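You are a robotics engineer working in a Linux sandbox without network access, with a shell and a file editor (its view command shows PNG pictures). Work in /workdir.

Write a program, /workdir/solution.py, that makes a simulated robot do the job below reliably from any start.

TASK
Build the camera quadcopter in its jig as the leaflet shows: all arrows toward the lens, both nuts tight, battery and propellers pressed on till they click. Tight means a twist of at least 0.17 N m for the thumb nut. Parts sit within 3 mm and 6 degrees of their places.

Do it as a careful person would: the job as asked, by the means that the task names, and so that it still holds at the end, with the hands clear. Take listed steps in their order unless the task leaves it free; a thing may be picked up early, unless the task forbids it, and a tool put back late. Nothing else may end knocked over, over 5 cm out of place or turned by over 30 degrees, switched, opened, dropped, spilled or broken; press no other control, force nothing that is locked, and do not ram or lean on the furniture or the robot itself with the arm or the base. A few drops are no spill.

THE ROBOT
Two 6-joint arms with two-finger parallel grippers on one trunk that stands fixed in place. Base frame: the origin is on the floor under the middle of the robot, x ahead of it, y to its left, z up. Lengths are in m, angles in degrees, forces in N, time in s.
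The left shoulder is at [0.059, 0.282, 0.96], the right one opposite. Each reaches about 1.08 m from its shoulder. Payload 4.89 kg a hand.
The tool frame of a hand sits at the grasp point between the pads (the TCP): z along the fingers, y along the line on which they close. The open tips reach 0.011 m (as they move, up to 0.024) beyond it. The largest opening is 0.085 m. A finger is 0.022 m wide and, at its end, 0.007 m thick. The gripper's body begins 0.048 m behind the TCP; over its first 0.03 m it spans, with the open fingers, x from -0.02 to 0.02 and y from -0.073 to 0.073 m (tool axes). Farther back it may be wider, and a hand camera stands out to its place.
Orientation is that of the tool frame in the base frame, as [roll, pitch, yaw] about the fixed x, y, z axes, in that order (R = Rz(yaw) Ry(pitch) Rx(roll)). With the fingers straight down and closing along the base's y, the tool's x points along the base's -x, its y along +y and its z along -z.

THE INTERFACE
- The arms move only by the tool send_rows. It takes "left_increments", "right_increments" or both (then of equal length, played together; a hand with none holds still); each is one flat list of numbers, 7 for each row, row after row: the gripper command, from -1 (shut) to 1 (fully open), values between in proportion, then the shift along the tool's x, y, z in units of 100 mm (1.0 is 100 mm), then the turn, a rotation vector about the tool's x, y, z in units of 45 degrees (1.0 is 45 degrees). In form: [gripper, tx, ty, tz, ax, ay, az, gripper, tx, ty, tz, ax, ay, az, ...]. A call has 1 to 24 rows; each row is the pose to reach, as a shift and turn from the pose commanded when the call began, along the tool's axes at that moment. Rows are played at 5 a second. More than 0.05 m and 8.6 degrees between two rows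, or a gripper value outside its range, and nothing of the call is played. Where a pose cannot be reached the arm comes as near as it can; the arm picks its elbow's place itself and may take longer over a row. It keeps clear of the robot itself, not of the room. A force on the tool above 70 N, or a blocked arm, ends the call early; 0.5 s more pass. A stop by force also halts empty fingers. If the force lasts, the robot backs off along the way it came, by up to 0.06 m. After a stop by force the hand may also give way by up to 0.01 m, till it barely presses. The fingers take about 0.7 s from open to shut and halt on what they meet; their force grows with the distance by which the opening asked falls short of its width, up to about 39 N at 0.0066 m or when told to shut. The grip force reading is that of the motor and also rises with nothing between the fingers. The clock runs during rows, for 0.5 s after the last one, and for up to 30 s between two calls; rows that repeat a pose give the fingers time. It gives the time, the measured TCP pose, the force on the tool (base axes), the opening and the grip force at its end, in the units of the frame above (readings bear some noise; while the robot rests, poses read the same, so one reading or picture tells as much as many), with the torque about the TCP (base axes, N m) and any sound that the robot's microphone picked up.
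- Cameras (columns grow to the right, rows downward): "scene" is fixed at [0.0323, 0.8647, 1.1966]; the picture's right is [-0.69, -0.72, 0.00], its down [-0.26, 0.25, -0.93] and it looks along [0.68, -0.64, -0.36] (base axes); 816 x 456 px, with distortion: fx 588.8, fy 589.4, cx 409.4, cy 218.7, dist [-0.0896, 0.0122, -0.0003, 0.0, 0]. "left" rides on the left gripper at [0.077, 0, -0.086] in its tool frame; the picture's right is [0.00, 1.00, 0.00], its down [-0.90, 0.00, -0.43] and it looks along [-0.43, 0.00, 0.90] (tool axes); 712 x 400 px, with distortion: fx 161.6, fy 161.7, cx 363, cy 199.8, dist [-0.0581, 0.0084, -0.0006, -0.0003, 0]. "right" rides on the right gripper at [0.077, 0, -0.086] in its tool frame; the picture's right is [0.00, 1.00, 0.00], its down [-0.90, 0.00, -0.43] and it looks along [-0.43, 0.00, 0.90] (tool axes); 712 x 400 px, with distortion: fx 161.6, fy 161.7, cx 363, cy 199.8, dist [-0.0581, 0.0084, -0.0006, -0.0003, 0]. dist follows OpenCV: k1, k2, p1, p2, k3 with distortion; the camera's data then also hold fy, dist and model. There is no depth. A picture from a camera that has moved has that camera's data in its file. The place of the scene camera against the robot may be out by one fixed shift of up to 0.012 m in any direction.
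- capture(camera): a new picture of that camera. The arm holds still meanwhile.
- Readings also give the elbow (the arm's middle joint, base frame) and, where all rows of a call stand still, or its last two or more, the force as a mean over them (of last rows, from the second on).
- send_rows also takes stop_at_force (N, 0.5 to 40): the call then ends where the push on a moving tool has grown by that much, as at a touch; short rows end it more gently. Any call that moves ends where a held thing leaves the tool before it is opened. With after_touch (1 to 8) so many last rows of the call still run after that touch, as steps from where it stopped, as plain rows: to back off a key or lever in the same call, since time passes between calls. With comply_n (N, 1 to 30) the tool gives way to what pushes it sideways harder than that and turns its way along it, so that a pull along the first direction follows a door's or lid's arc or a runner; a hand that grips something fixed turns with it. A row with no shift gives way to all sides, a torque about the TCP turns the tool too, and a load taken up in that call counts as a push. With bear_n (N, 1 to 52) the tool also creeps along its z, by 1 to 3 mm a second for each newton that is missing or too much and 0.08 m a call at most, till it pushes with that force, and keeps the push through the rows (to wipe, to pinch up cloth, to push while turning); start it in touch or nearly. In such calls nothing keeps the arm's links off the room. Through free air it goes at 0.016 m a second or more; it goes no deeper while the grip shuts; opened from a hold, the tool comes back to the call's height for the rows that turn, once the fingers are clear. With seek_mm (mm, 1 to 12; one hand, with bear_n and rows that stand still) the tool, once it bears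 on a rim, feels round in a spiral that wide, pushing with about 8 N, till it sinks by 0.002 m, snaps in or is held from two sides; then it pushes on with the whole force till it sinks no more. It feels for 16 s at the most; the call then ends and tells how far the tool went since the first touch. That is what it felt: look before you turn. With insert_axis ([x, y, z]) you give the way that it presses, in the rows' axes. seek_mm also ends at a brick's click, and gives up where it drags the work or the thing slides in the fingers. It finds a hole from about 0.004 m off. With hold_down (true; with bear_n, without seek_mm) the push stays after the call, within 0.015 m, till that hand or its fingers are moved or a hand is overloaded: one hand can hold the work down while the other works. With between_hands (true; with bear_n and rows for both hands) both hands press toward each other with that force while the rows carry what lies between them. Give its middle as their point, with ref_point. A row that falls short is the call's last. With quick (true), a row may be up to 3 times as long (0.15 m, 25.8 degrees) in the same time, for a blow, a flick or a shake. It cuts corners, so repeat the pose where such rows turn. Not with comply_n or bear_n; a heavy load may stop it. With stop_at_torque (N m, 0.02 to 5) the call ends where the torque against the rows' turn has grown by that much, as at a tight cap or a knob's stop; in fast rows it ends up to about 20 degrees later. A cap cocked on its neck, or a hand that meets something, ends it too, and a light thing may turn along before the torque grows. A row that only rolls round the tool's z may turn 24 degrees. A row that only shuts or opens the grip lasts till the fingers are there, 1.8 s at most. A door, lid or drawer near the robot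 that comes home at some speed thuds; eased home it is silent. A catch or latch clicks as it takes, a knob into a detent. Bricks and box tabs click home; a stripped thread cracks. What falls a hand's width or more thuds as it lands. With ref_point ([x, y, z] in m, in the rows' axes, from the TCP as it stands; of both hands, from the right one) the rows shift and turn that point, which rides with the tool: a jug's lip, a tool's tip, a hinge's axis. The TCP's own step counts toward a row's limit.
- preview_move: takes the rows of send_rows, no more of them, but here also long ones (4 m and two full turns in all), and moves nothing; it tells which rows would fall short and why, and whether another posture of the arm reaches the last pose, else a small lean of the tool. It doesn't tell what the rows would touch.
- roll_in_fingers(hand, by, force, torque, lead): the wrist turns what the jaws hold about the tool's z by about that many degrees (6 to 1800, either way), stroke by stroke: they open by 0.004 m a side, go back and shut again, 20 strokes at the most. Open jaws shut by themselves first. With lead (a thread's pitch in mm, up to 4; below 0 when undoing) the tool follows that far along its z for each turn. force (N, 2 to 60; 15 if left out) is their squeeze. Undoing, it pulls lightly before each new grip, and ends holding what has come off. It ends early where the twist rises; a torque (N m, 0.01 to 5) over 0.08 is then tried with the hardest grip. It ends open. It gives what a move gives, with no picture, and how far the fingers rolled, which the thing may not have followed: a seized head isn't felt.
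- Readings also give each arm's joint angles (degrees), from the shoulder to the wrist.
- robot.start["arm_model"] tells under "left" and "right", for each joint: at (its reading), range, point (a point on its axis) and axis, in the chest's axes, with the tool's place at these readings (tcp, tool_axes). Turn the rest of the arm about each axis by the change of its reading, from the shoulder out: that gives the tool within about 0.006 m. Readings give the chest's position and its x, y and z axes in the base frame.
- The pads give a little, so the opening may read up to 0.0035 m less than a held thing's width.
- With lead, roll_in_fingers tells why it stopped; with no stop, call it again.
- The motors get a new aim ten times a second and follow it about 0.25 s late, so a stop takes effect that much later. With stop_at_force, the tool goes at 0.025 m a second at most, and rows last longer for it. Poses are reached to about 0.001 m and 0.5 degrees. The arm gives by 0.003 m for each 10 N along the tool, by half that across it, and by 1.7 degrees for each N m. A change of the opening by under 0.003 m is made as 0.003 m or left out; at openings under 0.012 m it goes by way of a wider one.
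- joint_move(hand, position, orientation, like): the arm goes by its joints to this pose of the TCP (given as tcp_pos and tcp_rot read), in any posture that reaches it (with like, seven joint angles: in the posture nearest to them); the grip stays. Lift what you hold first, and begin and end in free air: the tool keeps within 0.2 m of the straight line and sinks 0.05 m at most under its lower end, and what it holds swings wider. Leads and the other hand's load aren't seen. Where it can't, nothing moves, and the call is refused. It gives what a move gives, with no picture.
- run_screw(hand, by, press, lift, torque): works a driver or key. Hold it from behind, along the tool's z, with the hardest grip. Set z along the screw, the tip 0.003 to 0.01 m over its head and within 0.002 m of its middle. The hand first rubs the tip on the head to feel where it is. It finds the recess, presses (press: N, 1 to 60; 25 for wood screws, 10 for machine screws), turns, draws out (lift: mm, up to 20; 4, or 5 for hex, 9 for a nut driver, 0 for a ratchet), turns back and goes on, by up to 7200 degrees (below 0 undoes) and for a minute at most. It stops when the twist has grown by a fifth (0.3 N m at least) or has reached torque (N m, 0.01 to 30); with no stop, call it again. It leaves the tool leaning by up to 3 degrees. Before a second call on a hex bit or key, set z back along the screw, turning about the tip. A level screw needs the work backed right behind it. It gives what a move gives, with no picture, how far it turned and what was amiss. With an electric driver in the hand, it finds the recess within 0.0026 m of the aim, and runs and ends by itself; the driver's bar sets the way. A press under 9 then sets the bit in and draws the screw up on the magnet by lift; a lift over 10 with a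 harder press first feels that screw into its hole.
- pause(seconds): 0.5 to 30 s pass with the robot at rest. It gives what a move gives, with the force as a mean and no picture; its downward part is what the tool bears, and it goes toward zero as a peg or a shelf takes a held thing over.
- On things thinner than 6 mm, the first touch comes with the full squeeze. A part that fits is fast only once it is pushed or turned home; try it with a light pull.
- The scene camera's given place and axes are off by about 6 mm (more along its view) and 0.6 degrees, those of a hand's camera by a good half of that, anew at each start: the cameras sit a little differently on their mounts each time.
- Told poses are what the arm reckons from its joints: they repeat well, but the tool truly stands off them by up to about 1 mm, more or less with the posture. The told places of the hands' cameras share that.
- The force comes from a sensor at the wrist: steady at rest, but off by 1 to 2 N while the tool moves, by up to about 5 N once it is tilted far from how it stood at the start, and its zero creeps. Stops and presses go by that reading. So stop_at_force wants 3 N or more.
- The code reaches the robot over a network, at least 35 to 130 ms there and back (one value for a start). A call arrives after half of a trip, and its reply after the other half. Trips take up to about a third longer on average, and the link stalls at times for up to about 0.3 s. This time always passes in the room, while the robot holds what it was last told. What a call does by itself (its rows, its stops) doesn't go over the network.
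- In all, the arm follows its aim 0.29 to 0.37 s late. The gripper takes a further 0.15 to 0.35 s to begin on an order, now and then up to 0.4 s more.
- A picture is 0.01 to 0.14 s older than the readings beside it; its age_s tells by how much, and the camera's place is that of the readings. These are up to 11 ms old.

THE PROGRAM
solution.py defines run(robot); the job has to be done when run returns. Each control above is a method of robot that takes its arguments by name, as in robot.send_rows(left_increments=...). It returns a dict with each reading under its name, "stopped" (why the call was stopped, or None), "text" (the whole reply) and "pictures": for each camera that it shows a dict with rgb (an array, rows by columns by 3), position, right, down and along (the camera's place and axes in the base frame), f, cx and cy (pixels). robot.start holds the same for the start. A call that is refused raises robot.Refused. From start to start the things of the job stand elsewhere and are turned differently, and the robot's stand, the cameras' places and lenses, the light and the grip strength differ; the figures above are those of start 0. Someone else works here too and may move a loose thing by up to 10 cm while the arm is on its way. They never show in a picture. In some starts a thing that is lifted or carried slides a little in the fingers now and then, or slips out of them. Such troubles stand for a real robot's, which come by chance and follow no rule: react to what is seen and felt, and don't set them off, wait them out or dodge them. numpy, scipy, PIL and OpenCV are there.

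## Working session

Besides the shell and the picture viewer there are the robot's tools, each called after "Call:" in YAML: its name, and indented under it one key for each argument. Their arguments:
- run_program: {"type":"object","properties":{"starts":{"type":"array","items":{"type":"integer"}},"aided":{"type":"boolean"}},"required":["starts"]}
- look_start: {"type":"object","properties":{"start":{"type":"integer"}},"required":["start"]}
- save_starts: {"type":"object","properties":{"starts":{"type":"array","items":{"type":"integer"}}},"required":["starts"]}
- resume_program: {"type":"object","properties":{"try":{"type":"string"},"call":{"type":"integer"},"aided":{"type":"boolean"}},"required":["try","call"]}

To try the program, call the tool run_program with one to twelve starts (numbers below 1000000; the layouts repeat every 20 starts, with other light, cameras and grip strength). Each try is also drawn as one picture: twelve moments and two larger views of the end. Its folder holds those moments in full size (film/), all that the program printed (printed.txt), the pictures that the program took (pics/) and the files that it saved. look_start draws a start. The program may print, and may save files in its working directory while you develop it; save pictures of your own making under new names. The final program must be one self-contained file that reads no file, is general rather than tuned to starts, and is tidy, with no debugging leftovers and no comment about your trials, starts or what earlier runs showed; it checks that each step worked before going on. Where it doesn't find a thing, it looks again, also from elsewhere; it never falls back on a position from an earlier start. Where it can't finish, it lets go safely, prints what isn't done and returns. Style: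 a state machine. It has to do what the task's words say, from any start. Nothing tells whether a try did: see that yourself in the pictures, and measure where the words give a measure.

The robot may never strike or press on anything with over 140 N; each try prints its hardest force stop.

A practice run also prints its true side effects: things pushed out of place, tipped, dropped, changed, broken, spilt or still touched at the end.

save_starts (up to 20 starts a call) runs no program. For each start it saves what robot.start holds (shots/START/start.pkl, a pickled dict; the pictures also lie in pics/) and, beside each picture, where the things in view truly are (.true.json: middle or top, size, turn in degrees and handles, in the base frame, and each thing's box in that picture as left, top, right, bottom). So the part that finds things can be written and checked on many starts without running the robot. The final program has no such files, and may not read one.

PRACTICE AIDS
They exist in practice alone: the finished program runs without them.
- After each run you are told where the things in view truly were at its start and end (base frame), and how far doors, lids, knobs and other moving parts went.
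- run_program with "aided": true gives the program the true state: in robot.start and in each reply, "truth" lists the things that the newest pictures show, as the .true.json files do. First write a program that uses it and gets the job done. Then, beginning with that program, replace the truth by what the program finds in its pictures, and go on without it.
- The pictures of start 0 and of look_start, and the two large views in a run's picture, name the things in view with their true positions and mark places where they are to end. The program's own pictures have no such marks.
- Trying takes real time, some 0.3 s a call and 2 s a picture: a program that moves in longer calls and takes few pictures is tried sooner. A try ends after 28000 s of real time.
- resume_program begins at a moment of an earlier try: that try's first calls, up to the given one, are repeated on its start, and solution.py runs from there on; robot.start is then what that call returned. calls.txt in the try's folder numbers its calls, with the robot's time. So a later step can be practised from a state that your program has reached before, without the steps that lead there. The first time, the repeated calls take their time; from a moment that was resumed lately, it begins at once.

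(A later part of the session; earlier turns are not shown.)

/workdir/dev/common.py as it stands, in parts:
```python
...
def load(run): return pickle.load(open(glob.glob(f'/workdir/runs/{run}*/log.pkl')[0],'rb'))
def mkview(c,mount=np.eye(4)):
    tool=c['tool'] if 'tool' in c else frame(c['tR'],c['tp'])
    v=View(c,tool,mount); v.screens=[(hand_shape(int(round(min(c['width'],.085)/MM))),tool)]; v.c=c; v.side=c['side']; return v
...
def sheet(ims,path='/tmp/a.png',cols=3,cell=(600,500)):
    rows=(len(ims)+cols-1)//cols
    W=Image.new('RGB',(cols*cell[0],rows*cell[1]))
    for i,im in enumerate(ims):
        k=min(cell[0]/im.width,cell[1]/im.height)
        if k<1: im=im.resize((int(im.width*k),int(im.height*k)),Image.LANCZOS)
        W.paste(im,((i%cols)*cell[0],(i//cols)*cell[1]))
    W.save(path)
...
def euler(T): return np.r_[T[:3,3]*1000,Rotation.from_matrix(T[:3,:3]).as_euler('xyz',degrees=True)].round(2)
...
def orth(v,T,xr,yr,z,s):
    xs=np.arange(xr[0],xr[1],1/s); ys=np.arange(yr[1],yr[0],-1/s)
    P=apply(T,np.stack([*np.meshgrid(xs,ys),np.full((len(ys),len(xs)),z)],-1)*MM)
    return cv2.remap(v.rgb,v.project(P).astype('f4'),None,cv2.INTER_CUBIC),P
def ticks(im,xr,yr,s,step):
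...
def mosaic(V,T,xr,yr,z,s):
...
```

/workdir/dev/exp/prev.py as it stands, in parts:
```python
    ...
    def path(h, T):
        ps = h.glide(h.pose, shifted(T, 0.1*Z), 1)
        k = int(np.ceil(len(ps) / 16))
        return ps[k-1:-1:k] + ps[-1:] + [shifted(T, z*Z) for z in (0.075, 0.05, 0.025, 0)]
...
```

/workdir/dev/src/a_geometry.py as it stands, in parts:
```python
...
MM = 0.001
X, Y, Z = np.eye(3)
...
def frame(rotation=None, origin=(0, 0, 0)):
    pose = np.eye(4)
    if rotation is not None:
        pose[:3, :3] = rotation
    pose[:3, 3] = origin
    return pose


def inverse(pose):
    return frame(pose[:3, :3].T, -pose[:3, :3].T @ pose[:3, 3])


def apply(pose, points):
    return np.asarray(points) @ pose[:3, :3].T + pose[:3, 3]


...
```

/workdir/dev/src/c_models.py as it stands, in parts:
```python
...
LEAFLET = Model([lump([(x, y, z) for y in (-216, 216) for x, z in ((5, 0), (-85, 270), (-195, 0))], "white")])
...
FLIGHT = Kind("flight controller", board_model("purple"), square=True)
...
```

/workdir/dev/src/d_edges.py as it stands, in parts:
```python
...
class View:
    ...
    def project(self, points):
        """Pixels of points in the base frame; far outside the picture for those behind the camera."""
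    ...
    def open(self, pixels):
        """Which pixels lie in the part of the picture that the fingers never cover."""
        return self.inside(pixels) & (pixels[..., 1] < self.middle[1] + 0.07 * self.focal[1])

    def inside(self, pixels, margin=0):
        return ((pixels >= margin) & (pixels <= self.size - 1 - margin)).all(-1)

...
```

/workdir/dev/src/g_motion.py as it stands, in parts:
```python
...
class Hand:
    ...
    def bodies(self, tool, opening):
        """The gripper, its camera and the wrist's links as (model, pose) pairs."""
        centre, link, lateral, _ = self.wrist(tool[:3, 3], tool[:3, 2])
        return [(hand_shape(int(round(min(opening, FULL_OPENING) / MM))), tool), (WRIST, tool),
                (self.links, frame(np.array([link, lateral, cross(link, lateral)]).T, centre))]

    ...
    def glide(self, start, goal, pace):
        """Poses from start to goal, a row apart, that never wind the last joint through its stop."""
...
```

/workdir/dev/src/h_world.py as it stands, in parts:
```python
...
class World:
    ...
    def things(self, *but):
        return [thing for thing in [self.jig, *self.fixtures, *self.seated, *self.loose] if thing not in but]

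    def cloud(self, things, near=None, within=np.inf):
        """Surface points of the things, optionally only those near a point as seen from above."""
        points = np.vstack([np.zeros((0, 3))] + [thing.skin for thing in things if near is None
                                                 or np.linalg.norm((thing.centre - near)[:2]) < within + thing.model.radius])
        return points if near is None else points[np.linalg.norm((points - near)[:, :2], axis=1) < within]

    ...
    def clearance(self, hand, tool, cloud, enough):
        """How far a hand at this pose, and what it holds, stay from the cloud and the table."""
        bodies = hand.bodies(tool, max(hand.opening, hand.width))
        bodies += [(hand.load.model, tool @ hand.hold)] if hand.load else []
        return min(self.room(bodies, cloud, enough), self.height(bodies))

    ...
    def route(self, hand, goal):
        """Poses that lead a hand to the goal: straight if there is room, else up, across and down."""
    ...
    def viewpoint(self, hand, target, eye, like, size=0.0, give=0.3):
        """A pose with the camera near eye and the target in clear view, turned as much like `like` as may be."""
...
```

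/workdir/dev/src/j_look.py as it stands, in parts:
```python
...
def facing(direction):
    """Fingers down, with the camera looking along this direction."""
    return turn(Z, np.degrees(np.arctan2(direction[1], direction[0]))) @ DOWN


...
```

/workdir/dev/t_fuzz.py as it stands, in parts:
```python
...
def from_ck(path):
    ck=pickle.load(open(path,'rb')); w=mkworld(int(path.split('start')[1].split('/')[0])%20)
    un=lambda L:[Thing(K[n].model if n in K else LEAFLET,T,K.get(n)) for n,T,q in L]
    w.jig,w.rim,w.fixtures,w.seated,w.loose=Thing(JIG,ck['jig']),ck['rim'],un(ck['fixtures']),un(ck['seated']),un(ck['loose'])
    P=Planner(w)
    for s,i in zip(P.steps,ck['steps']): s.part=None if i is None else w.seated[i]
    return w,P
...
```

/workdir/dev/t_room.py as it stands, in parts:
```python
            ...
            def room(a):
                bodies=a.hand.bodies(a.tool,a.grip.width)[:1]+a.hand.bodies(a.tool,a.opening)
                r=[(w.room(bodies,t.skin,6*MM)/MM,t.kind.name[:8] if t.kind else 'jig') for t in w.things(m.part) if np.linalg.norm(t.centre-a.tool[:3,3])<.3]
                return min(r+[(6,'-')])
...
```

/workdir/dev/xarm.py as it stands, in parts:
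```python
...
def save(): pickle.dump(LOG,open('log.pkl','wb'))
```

```bash
cd /workdir; cat > /tmp/a.py <<'E'
import sys; sys.path[:0]=['/workdir/dev']
from t_fuzz import *
from j_look import *
w,P=from_ck('runs/041_start222/ck292.pkl')
R=pickle.load(open('runs/041_start222/log.pkl','rb'))
h=w.hands[1]; h.pose=R[98]['tool']; h.opening=h.width=R[98]['width']
part=[t for t in w.loose if t.kind is FLIGHT][0]
like=facing(part.centre-h.base)
eye=part.centre+like@(0.015,0.03,0)+0.14*Z
T=w.viewpoint(h,part.centre,eye,like,min(part.model.radius,0.04),0.14)
print(euler(T)); r=w.route(h,T); print([euler(x) for x in r]); G=h.glide(h.pose,T,2); print(len(G))
for nm,TT in [('96',R[96]['tool']),('97',R[97]['tool'])]+[(i+1,g) for i,g in enumerate(G)]:
    print(nm,euler(TT),[ (apply(p,m.vertices)[:,0].max()/MM).round() for m,p in h.bodies(TT,h.width)], round(w.clearance(h,TT,w.cloud(w.things()),.05)/MM))
V=[mkview(c,c['mount']) for c in R[:99] if c['tag'][0]=='survey' or c['tag'][1]=='flight controller']
im=mosaic(V,frame(origin=np.array([0,0,w.table])),(300,1300),(-800,800),0,.7)
ticks(Image.fromarray(im),(300,1300),(-800,800),.7,100).save('/tmp/a.png')
E
python /tmp/a.py; cat shots/2/pics/*scene.true.json | python -c "import json,sys; d=json.load(sys.stdin); print(d.keys()); print([t['name'] for t in d['things']])"
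```

```text
[1021.78 -304.34  888.57  179.43   15.99 -175.04]
[array([ 883.5 , -439.9 , 1039.52,  179.7 ,    0.2 , -176.9 ]), array([ 986.04, -308.64, 1039.52,  179.34,   15.99, -175.4 ]), array([1021.78, -304.34,  888.57,  179.43,   15.99, -175.04])]
3
96 [ 979.5 -354.   863.   175.2    6.4  152.4] [np.float64(1018.0), np.float64(1010.0), np.float64(1027.0)] 14
97 [ 994.8 -433.8  865.5 -179.2    7.9 -177.3] [np.float64(1020.0), np.float64(1026.0), np.float64(1046.0)] 50
1 [ 929.59 -394.71  865.26  179.51    5.45 -176.15] [np.float64(960.0), np.float64(965.0), np.float64(988.0)] 45
2 [ 975.69 -349.53  876.92  179.43   10.74 -175.51] [np.float64(997.0), np.float64(1001.0), np.float64(1014.0)] 6
3 [1021.78 -304.34  888.57  179.43   15.99 -175.04] [np.float64(1041.0), np.float64(1038.0), np.float64(1039.0)] 13
dict_keys(['time_s', 'things'])
['motor arm', 'motor arm', 'motor arm', 'motor arm', 'clamp plate', 'speed controller', 'flight controller', 'flight camera', 'spacer sleeve', 'spacer sleeve', 'top deck', 'green propeller', 'orange propeller', 'green propeller', 'orange propeller', 'thumb nut']
```

View /tmp/a.png

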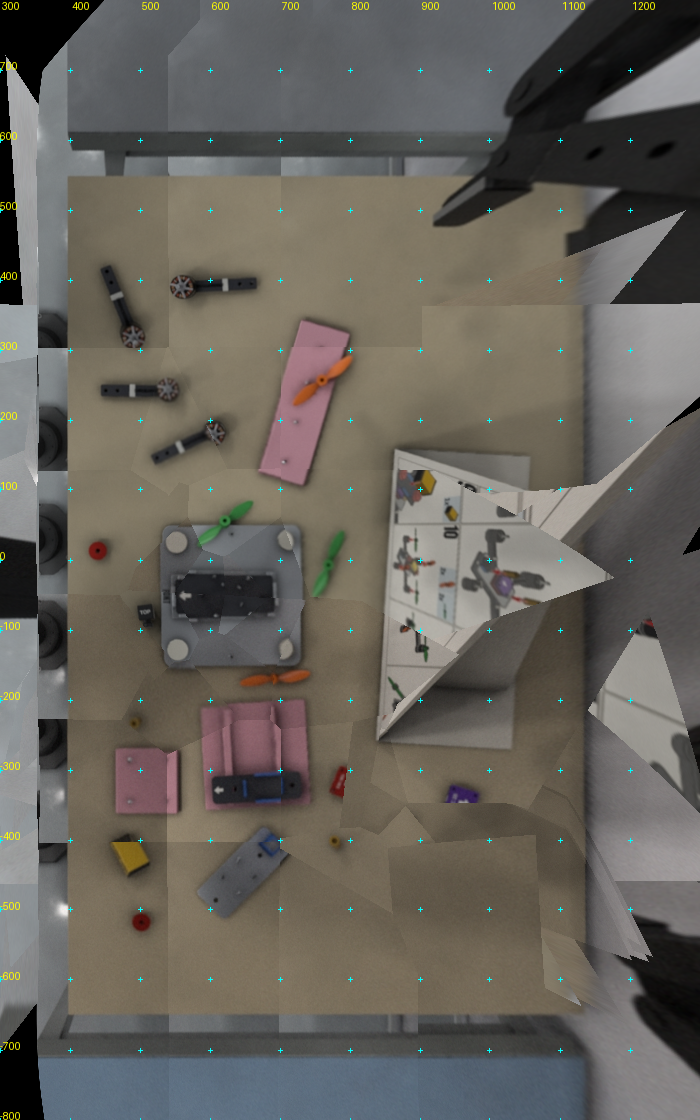

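```bash
cd /workdir; cat > /tmp/a.py <<'E'
import sys; sys.path[:0]=['/workdir/dev']
from t_fuzz import *
from j_look import *
w,P=from_ck('runs/041_start222/ck292.pkl')
R=pickle.load(open('runs/041_start222/log.pkl','rb'))
L=[t for t in w.fixtures if t.model is LEAFLET][0]; print(euler(L.pose))
ims=[]
for i in (0,1,96,97,98,103):
    v=mkview(R[i],R[i]['mount']); im=Image.fromarray(R[i]['rgb']).resize((1068,600)); d=ImageDraw.Draw(im)
    C=np.array([(x, y, z) for y in (-216, 216) for x, z in ((5, 0), (-85, 270), (-195, 0))])*MM
    for a,b in ((0,1),(1,2),(2,0),(3,4),(4,5),(5,3),(0,3),(1,4),(2,5)):
        Pn=apply(L.pose,np.linspace(C[a],C[b],60)); px=v.project(Pn)*1.5
        for p in px[v.inside(px/1.5,0)]: d.ellipse([p[0]-1,p[1]-1,p[0]+1,p[1]+1],fill='red')
    d.text((2,2),str(i),fill='yellow'); ims.append(im)
sheet(ims,cols=2,cell=(900,506))
h=w.hands[1]; h.pose=R[98]['tool']; h.opening=h.width=R[98]['width']
part=[t for t in w.loose if t.kind is FLIGHT][0]
like=facing(part.centre-h.base)
eye=part.centre+like@(0.015,0.03,0)+0.14*Z
T=w.viewpoint(h,part.centre,eye,like,min(part.model.radius,0.04),0.14)
r=w.route(h,T)
for a,b in itertools.pairwise([h.pose]+r):
  for g in h.glide(a,b,.5):
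    print(euler(g)[:3],[round(w.room([bd],w.cloud([L]),.05)/MM) for bd in h.bodies(g,h.width)])
E
python /tmp/a.py
```

```text
[849.93 -54.16 739.52   0.     0.   176.16]
[ 883.5  -439.9   876.84] [50, 50, 50]
[ 883.5  -439.9   900.08] [50, 50, 50]
[ 883.5  -439.9   923.32] [50, 50, 50]
[ 883.5  -439.9   946.56] [50, 50, 50]
[ 883.5 -439.9  969.8] [50, 50, 50]
[ 883.5  -439.9   993.04] [50, 50, 50]
[ 883.5  -439.9  1016.28] [50, 50, 50]
[ 883.5  -439.9  1039.52] [50, 50, 50]
[ 898.15 -421.15 1039.52] [50, 50, 50]
[ 912.8  -402.4  1039.52] [50, 50, 50]
[ 927.45 -383.65 1039.52] [50, 50, 50]
[ 942.09 -364.89 1039.52] [50, 50, 50]
[ 956.74 -346.14 1039.52] [38, 50, 50]
[ 971.39 -327.39 1039.52] [36, 50, 50]
[ 986.04 -308.64 1039.52] [44, 50, 50]
[ 991.14 -308.03 1017.96] [41, 50, 50]
[ 996.25 -307.41  996.39] [38, 50, 50]
[1001.36 -306.8   974.83] [35, 28, 50]
[1006.46 -306.18  953.27] [32, 16, 50]
[1011.57 -305.57  931.7 ] [26, 15, 50]
[1016.67 -304.96  910.14] [19, 14, 50]
[1021.78 -304.34  888.57] [14, 13, 45]
```

View /tmp/a.png

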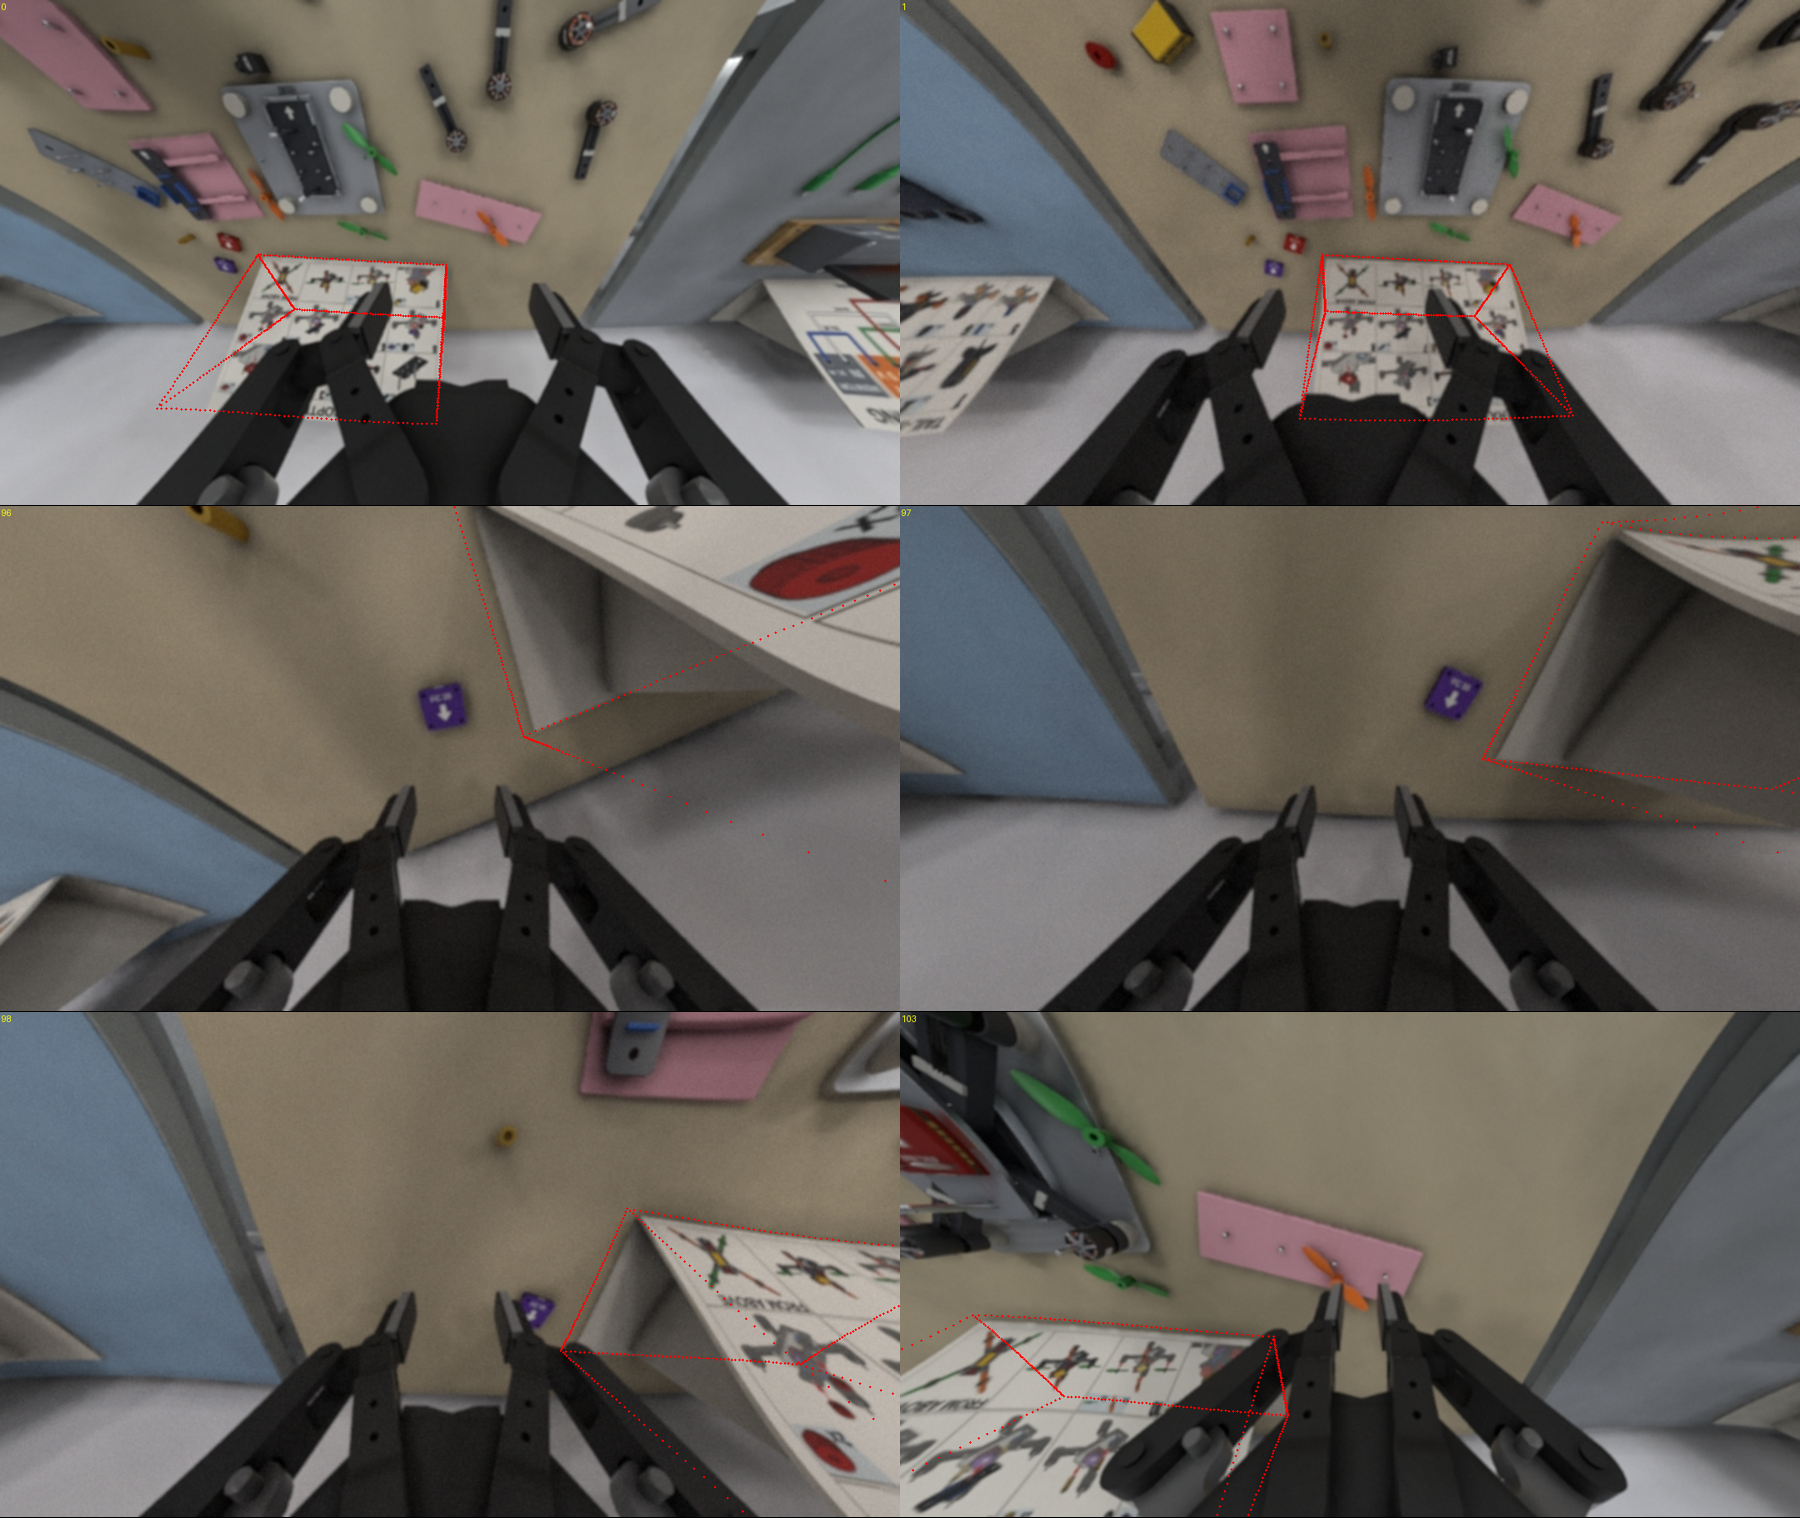

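```bash
cd /workdir; cat > /tmp/a.py <<'E'
import sys; sys.path[:0]=['/workdir/dev']
from t_fuzz import *
from j_look import *
w,P=from_ck('runs/041_start222/ck292.pkl')
R=pickle.load(open('runs/041_start222/log.pkl','rb'))
L=[t for t in w.fixtures if t.model is LEAFLET][0]
# side view: project onto the plane y=+-210 of the leaflet
ims=[]
for i,ys in ((0,210),(96,210),(97,210),(98,210),(95,210),(1,-210)):
    v=mkview(R[i],R[i]['mount'])
    T=L.pose@frame(np.array([[-1,0,0],[0,0,1],[0,1,0.]]),np.array([0,ys,0])*MM)
    im,_=orth(v,T,(-50,350),(-20,380),0,1.5)
    im=ticks(Image.fromarray(im),(-50,350),(-20,380),1.5,50); ImageDraw.Draw(im).text((300,20),str(i),fill='red'); ims.append(im)
sheet(ims,cols=3,cell=(600,600))
E
python /tmp/a.py; ls shots/2/pics; cat shots/2/pics/000_scene.json
```

```text
000_left.json
000_left.png
000_left.true.json
000_right.json
000_right.png
000_right.true.json
000_scene.json
000_scene.png
000_scene.true.json
{"position": [0.2922, 0.6991, 1.422], "right": [-0.9081, -0.4187, 0.0], "down": [-0.2797, 0.6067, -0.7441], "along": [0.3115, -0.6757, -0.6681], "f": 495.8, "cx": 409.4, "cy": 218.7, "fy": 496.3, "dist": [-0.0896, 0.0122, -0.0003, 0.0, 0], "model": "radial", "age_s": 0.032}
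```

View /tmp/a.png

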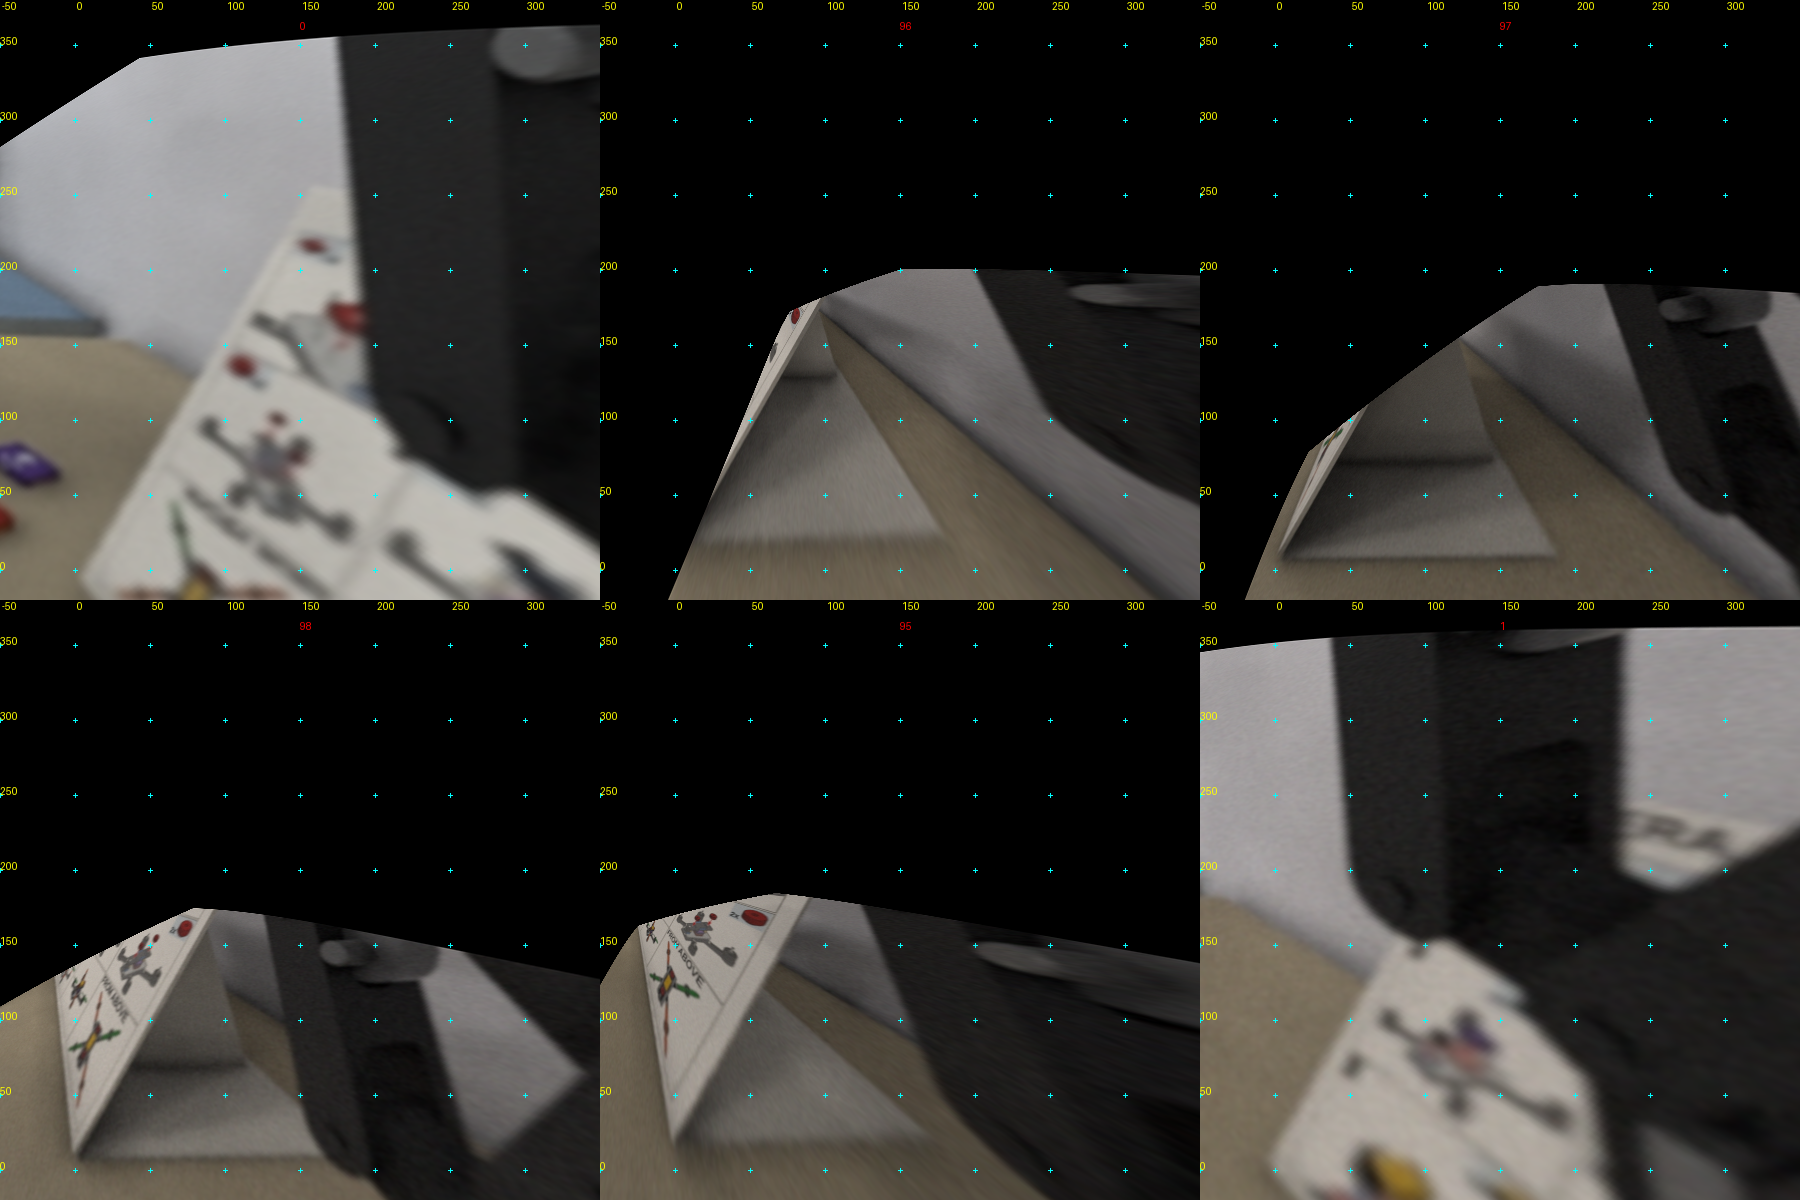

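```bash
cd /workdir; cat > /tmp/a.py <<'E'
import sys; sys.path[:0]=['/workdir/dev']
from t_fuzz import *
from j_look import *
ims=[];ims2=[]
for d in sorted(glob.glob('runs/03[789]_*/')+glob.glob('runs/041_*/'))[:20]:
    cks=sorted(glob.glob(d+'ck*.pkl'),key=lambda p:int(p.split('ck')[-1][:-4]))
    try: R=pickle.load(open(d+'log.pkl','rb'))
    except Exception as e: print(d,e); continue
    w,P=from_ck(cks[0]); L=[t for t in w.fixtures if t.model is LEAFLET][0]
    print(d,euler(w.jig.pose)[[0,1,2,5]],euler(inverse(w.jig.pose)@L.pose)[[0,1,5]], np.array([-(w.rim[:,2]/(w.rim[:,:2]@a))[w.rim[:,:2]@a>.1].max() for a in (X[:2],-X[:2],Y[:2],-Y[:2])]))
    v=mkview(R[0],R[10]['mount'] if R[10]['side']==R[0]['side'] else np.eye(4))
    ys=210*np.sign(apply(inverse(L.pose),v.eye)[1])*-1
    T=L.pose@frame(np.array([[-1,0,0],[0,0,1],[0,1,0.]]),np.array([0,ys,0])*MM)
    im,_=orth(v,T,(-50,300),(-20,330),0,1)
    im=ticks(Image.fromarray(im),(-50,300),(-20,330),1,50); ImageDraw.Draw(im).text((100,20),d[5:],fill='red'); ims.append(im)
    V=[mkview(c,c['mount']) for c in R[:40] if c['tag'][0]=='survey']
    im=mosaic(V,frame(origin=np.array([0,0,w.table])),(300,1300),(-850,850),0,.3)
    ims2.append(ticks(Image.fromarray(im),(300,1300),(-850,850),.3,200))
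sheet(ims,cols=5,cell=(350,350)); sheet(ims2,'/tmp/b.png',cols=7,cell=(300,510))
E
python /tmp/a.py
```

```text
runs/037_start197/ [ 629.49   99.89  739.32 -179.98] [-205.01  -15.02    4.  ] [ 0.949 -0.399  0.285  0.086]
runs/037_start198/ [ 829.65   50.06  738.74 -179.73] [-234.93   14.93   -6.  ] [ 1.15  -0.6    0.036 -0.065]
runs/037_start199/ [ 829.76   99.94  739.15 -179.84] [-215.03  -10.1     6.  ] [ 1.15  -0.6    0.085 -0.115]
runs/037_start200/ [ 779.96  150.29  739.37 -179.64] [-174.88   19.53   -4.  ] [ 1.1   -0.55   0.186 -0.115]
runs/037_start201/ [ 729.89   49.91  739.34 -179.86] [-225.06  -25.06    2.  ] [ 1.05  -0.5    0.135  0.035]
runs/037_start202/ [629.77 -49.86 739.26 179.65] [-220.03    5.18   -4.  ] [ 0.95  -0.4    0.135  0.235]
runs/037_start203/ [629.27 100.2  739.07 179.79] [-234.96   -9.94   -8.  ] [ 0.949 -0.399  0.286  0.086]
runs/037_start204/ [ 780.13   99.93  739.52 -179.78] [-200.19  -50.19   -6.  ] [ 1.1   -0.55   0.135 -0.065]
runs/038_start205/ [780.87  99.99 740.22 179.75] [-235.02    5.06   18.  ] [ 1.101 -0.551  0.134 -0.066]
runs/038_start206/ [729.53  -0.65 739.15 179.81] [-184.92  -24.78   -2.  ] [ 1.05  -0.5    0.085  0.086]
runs/038_start207/ [ 828.94    0.17  739.07 -179.77] [-175.37  -90.31   -2.  ] [ 1.149 -0.599 -0.014 -0.014]
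runs/038_start208/ [679.86  99.93 739.56 179.98] [-234.99  -35.      2.  ] [ 1.    -0.45   0.235  0.035]
runs/038_start209/ [629.97 -49.72 739.32 179.69] [-229.84  -29.89    0.  ] [ 0.95  -0.4    0.135  0.235]
runs/038_start210/ [679.6   99.55 739.36 179.96] [-169.99   -9.94   -8.  ] [ 1.    -0.45   0.235  0.036]
runs/038_start211/ [ 780.22  -50.64  739.76 -179.77] [-224.76   59.9   -10.  ] [ 1.1   -0.55  -0.016  0.085]
runs/038_start212/ [729.99   0.35 739.42 179.94] [-230.01   10.02   12.  ] [ 1.05  -0.5    0.085  0.085]
runs/039_start213/ [ 730.19  -49.79  739.44 -179.75] [-235.11  -25.07    8.  ] [ 1.05  -0.5    0.035  0.134]
runs/039_start214/ [779.98   0.38 739.34 179.68] [-209.81  -34.78   10.  ] [ 1.1   -0.55   0.035  0.035]
runs/039_start215/ [629.22  50.2  738.53 179.86] [-234.92  -29.96    4.  ] [ 0.949 -0.399  0.236  0.136]
runs/039_start216/ [729.91  -0.27 739.16 179.67] [-230.47   80.12    4.  ] [ 1.05  -0.5    0.085  0.086]/tmp/a.py:10: RuntimeWarning: divide by zero encountered in divide
  print(d,euler(w.jig.pose)[[0,1,2,5]],euler(inverse(w.jig.pose)@L.pose)[[0,1,5]], np.array([-(w.rim[:,2]/(w.rim[:,:2]@a))[w.rim[:,:2]@a>.1].max() for a in (X[:2],-X[:2],Y[:2],-Y[:2])]))
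```

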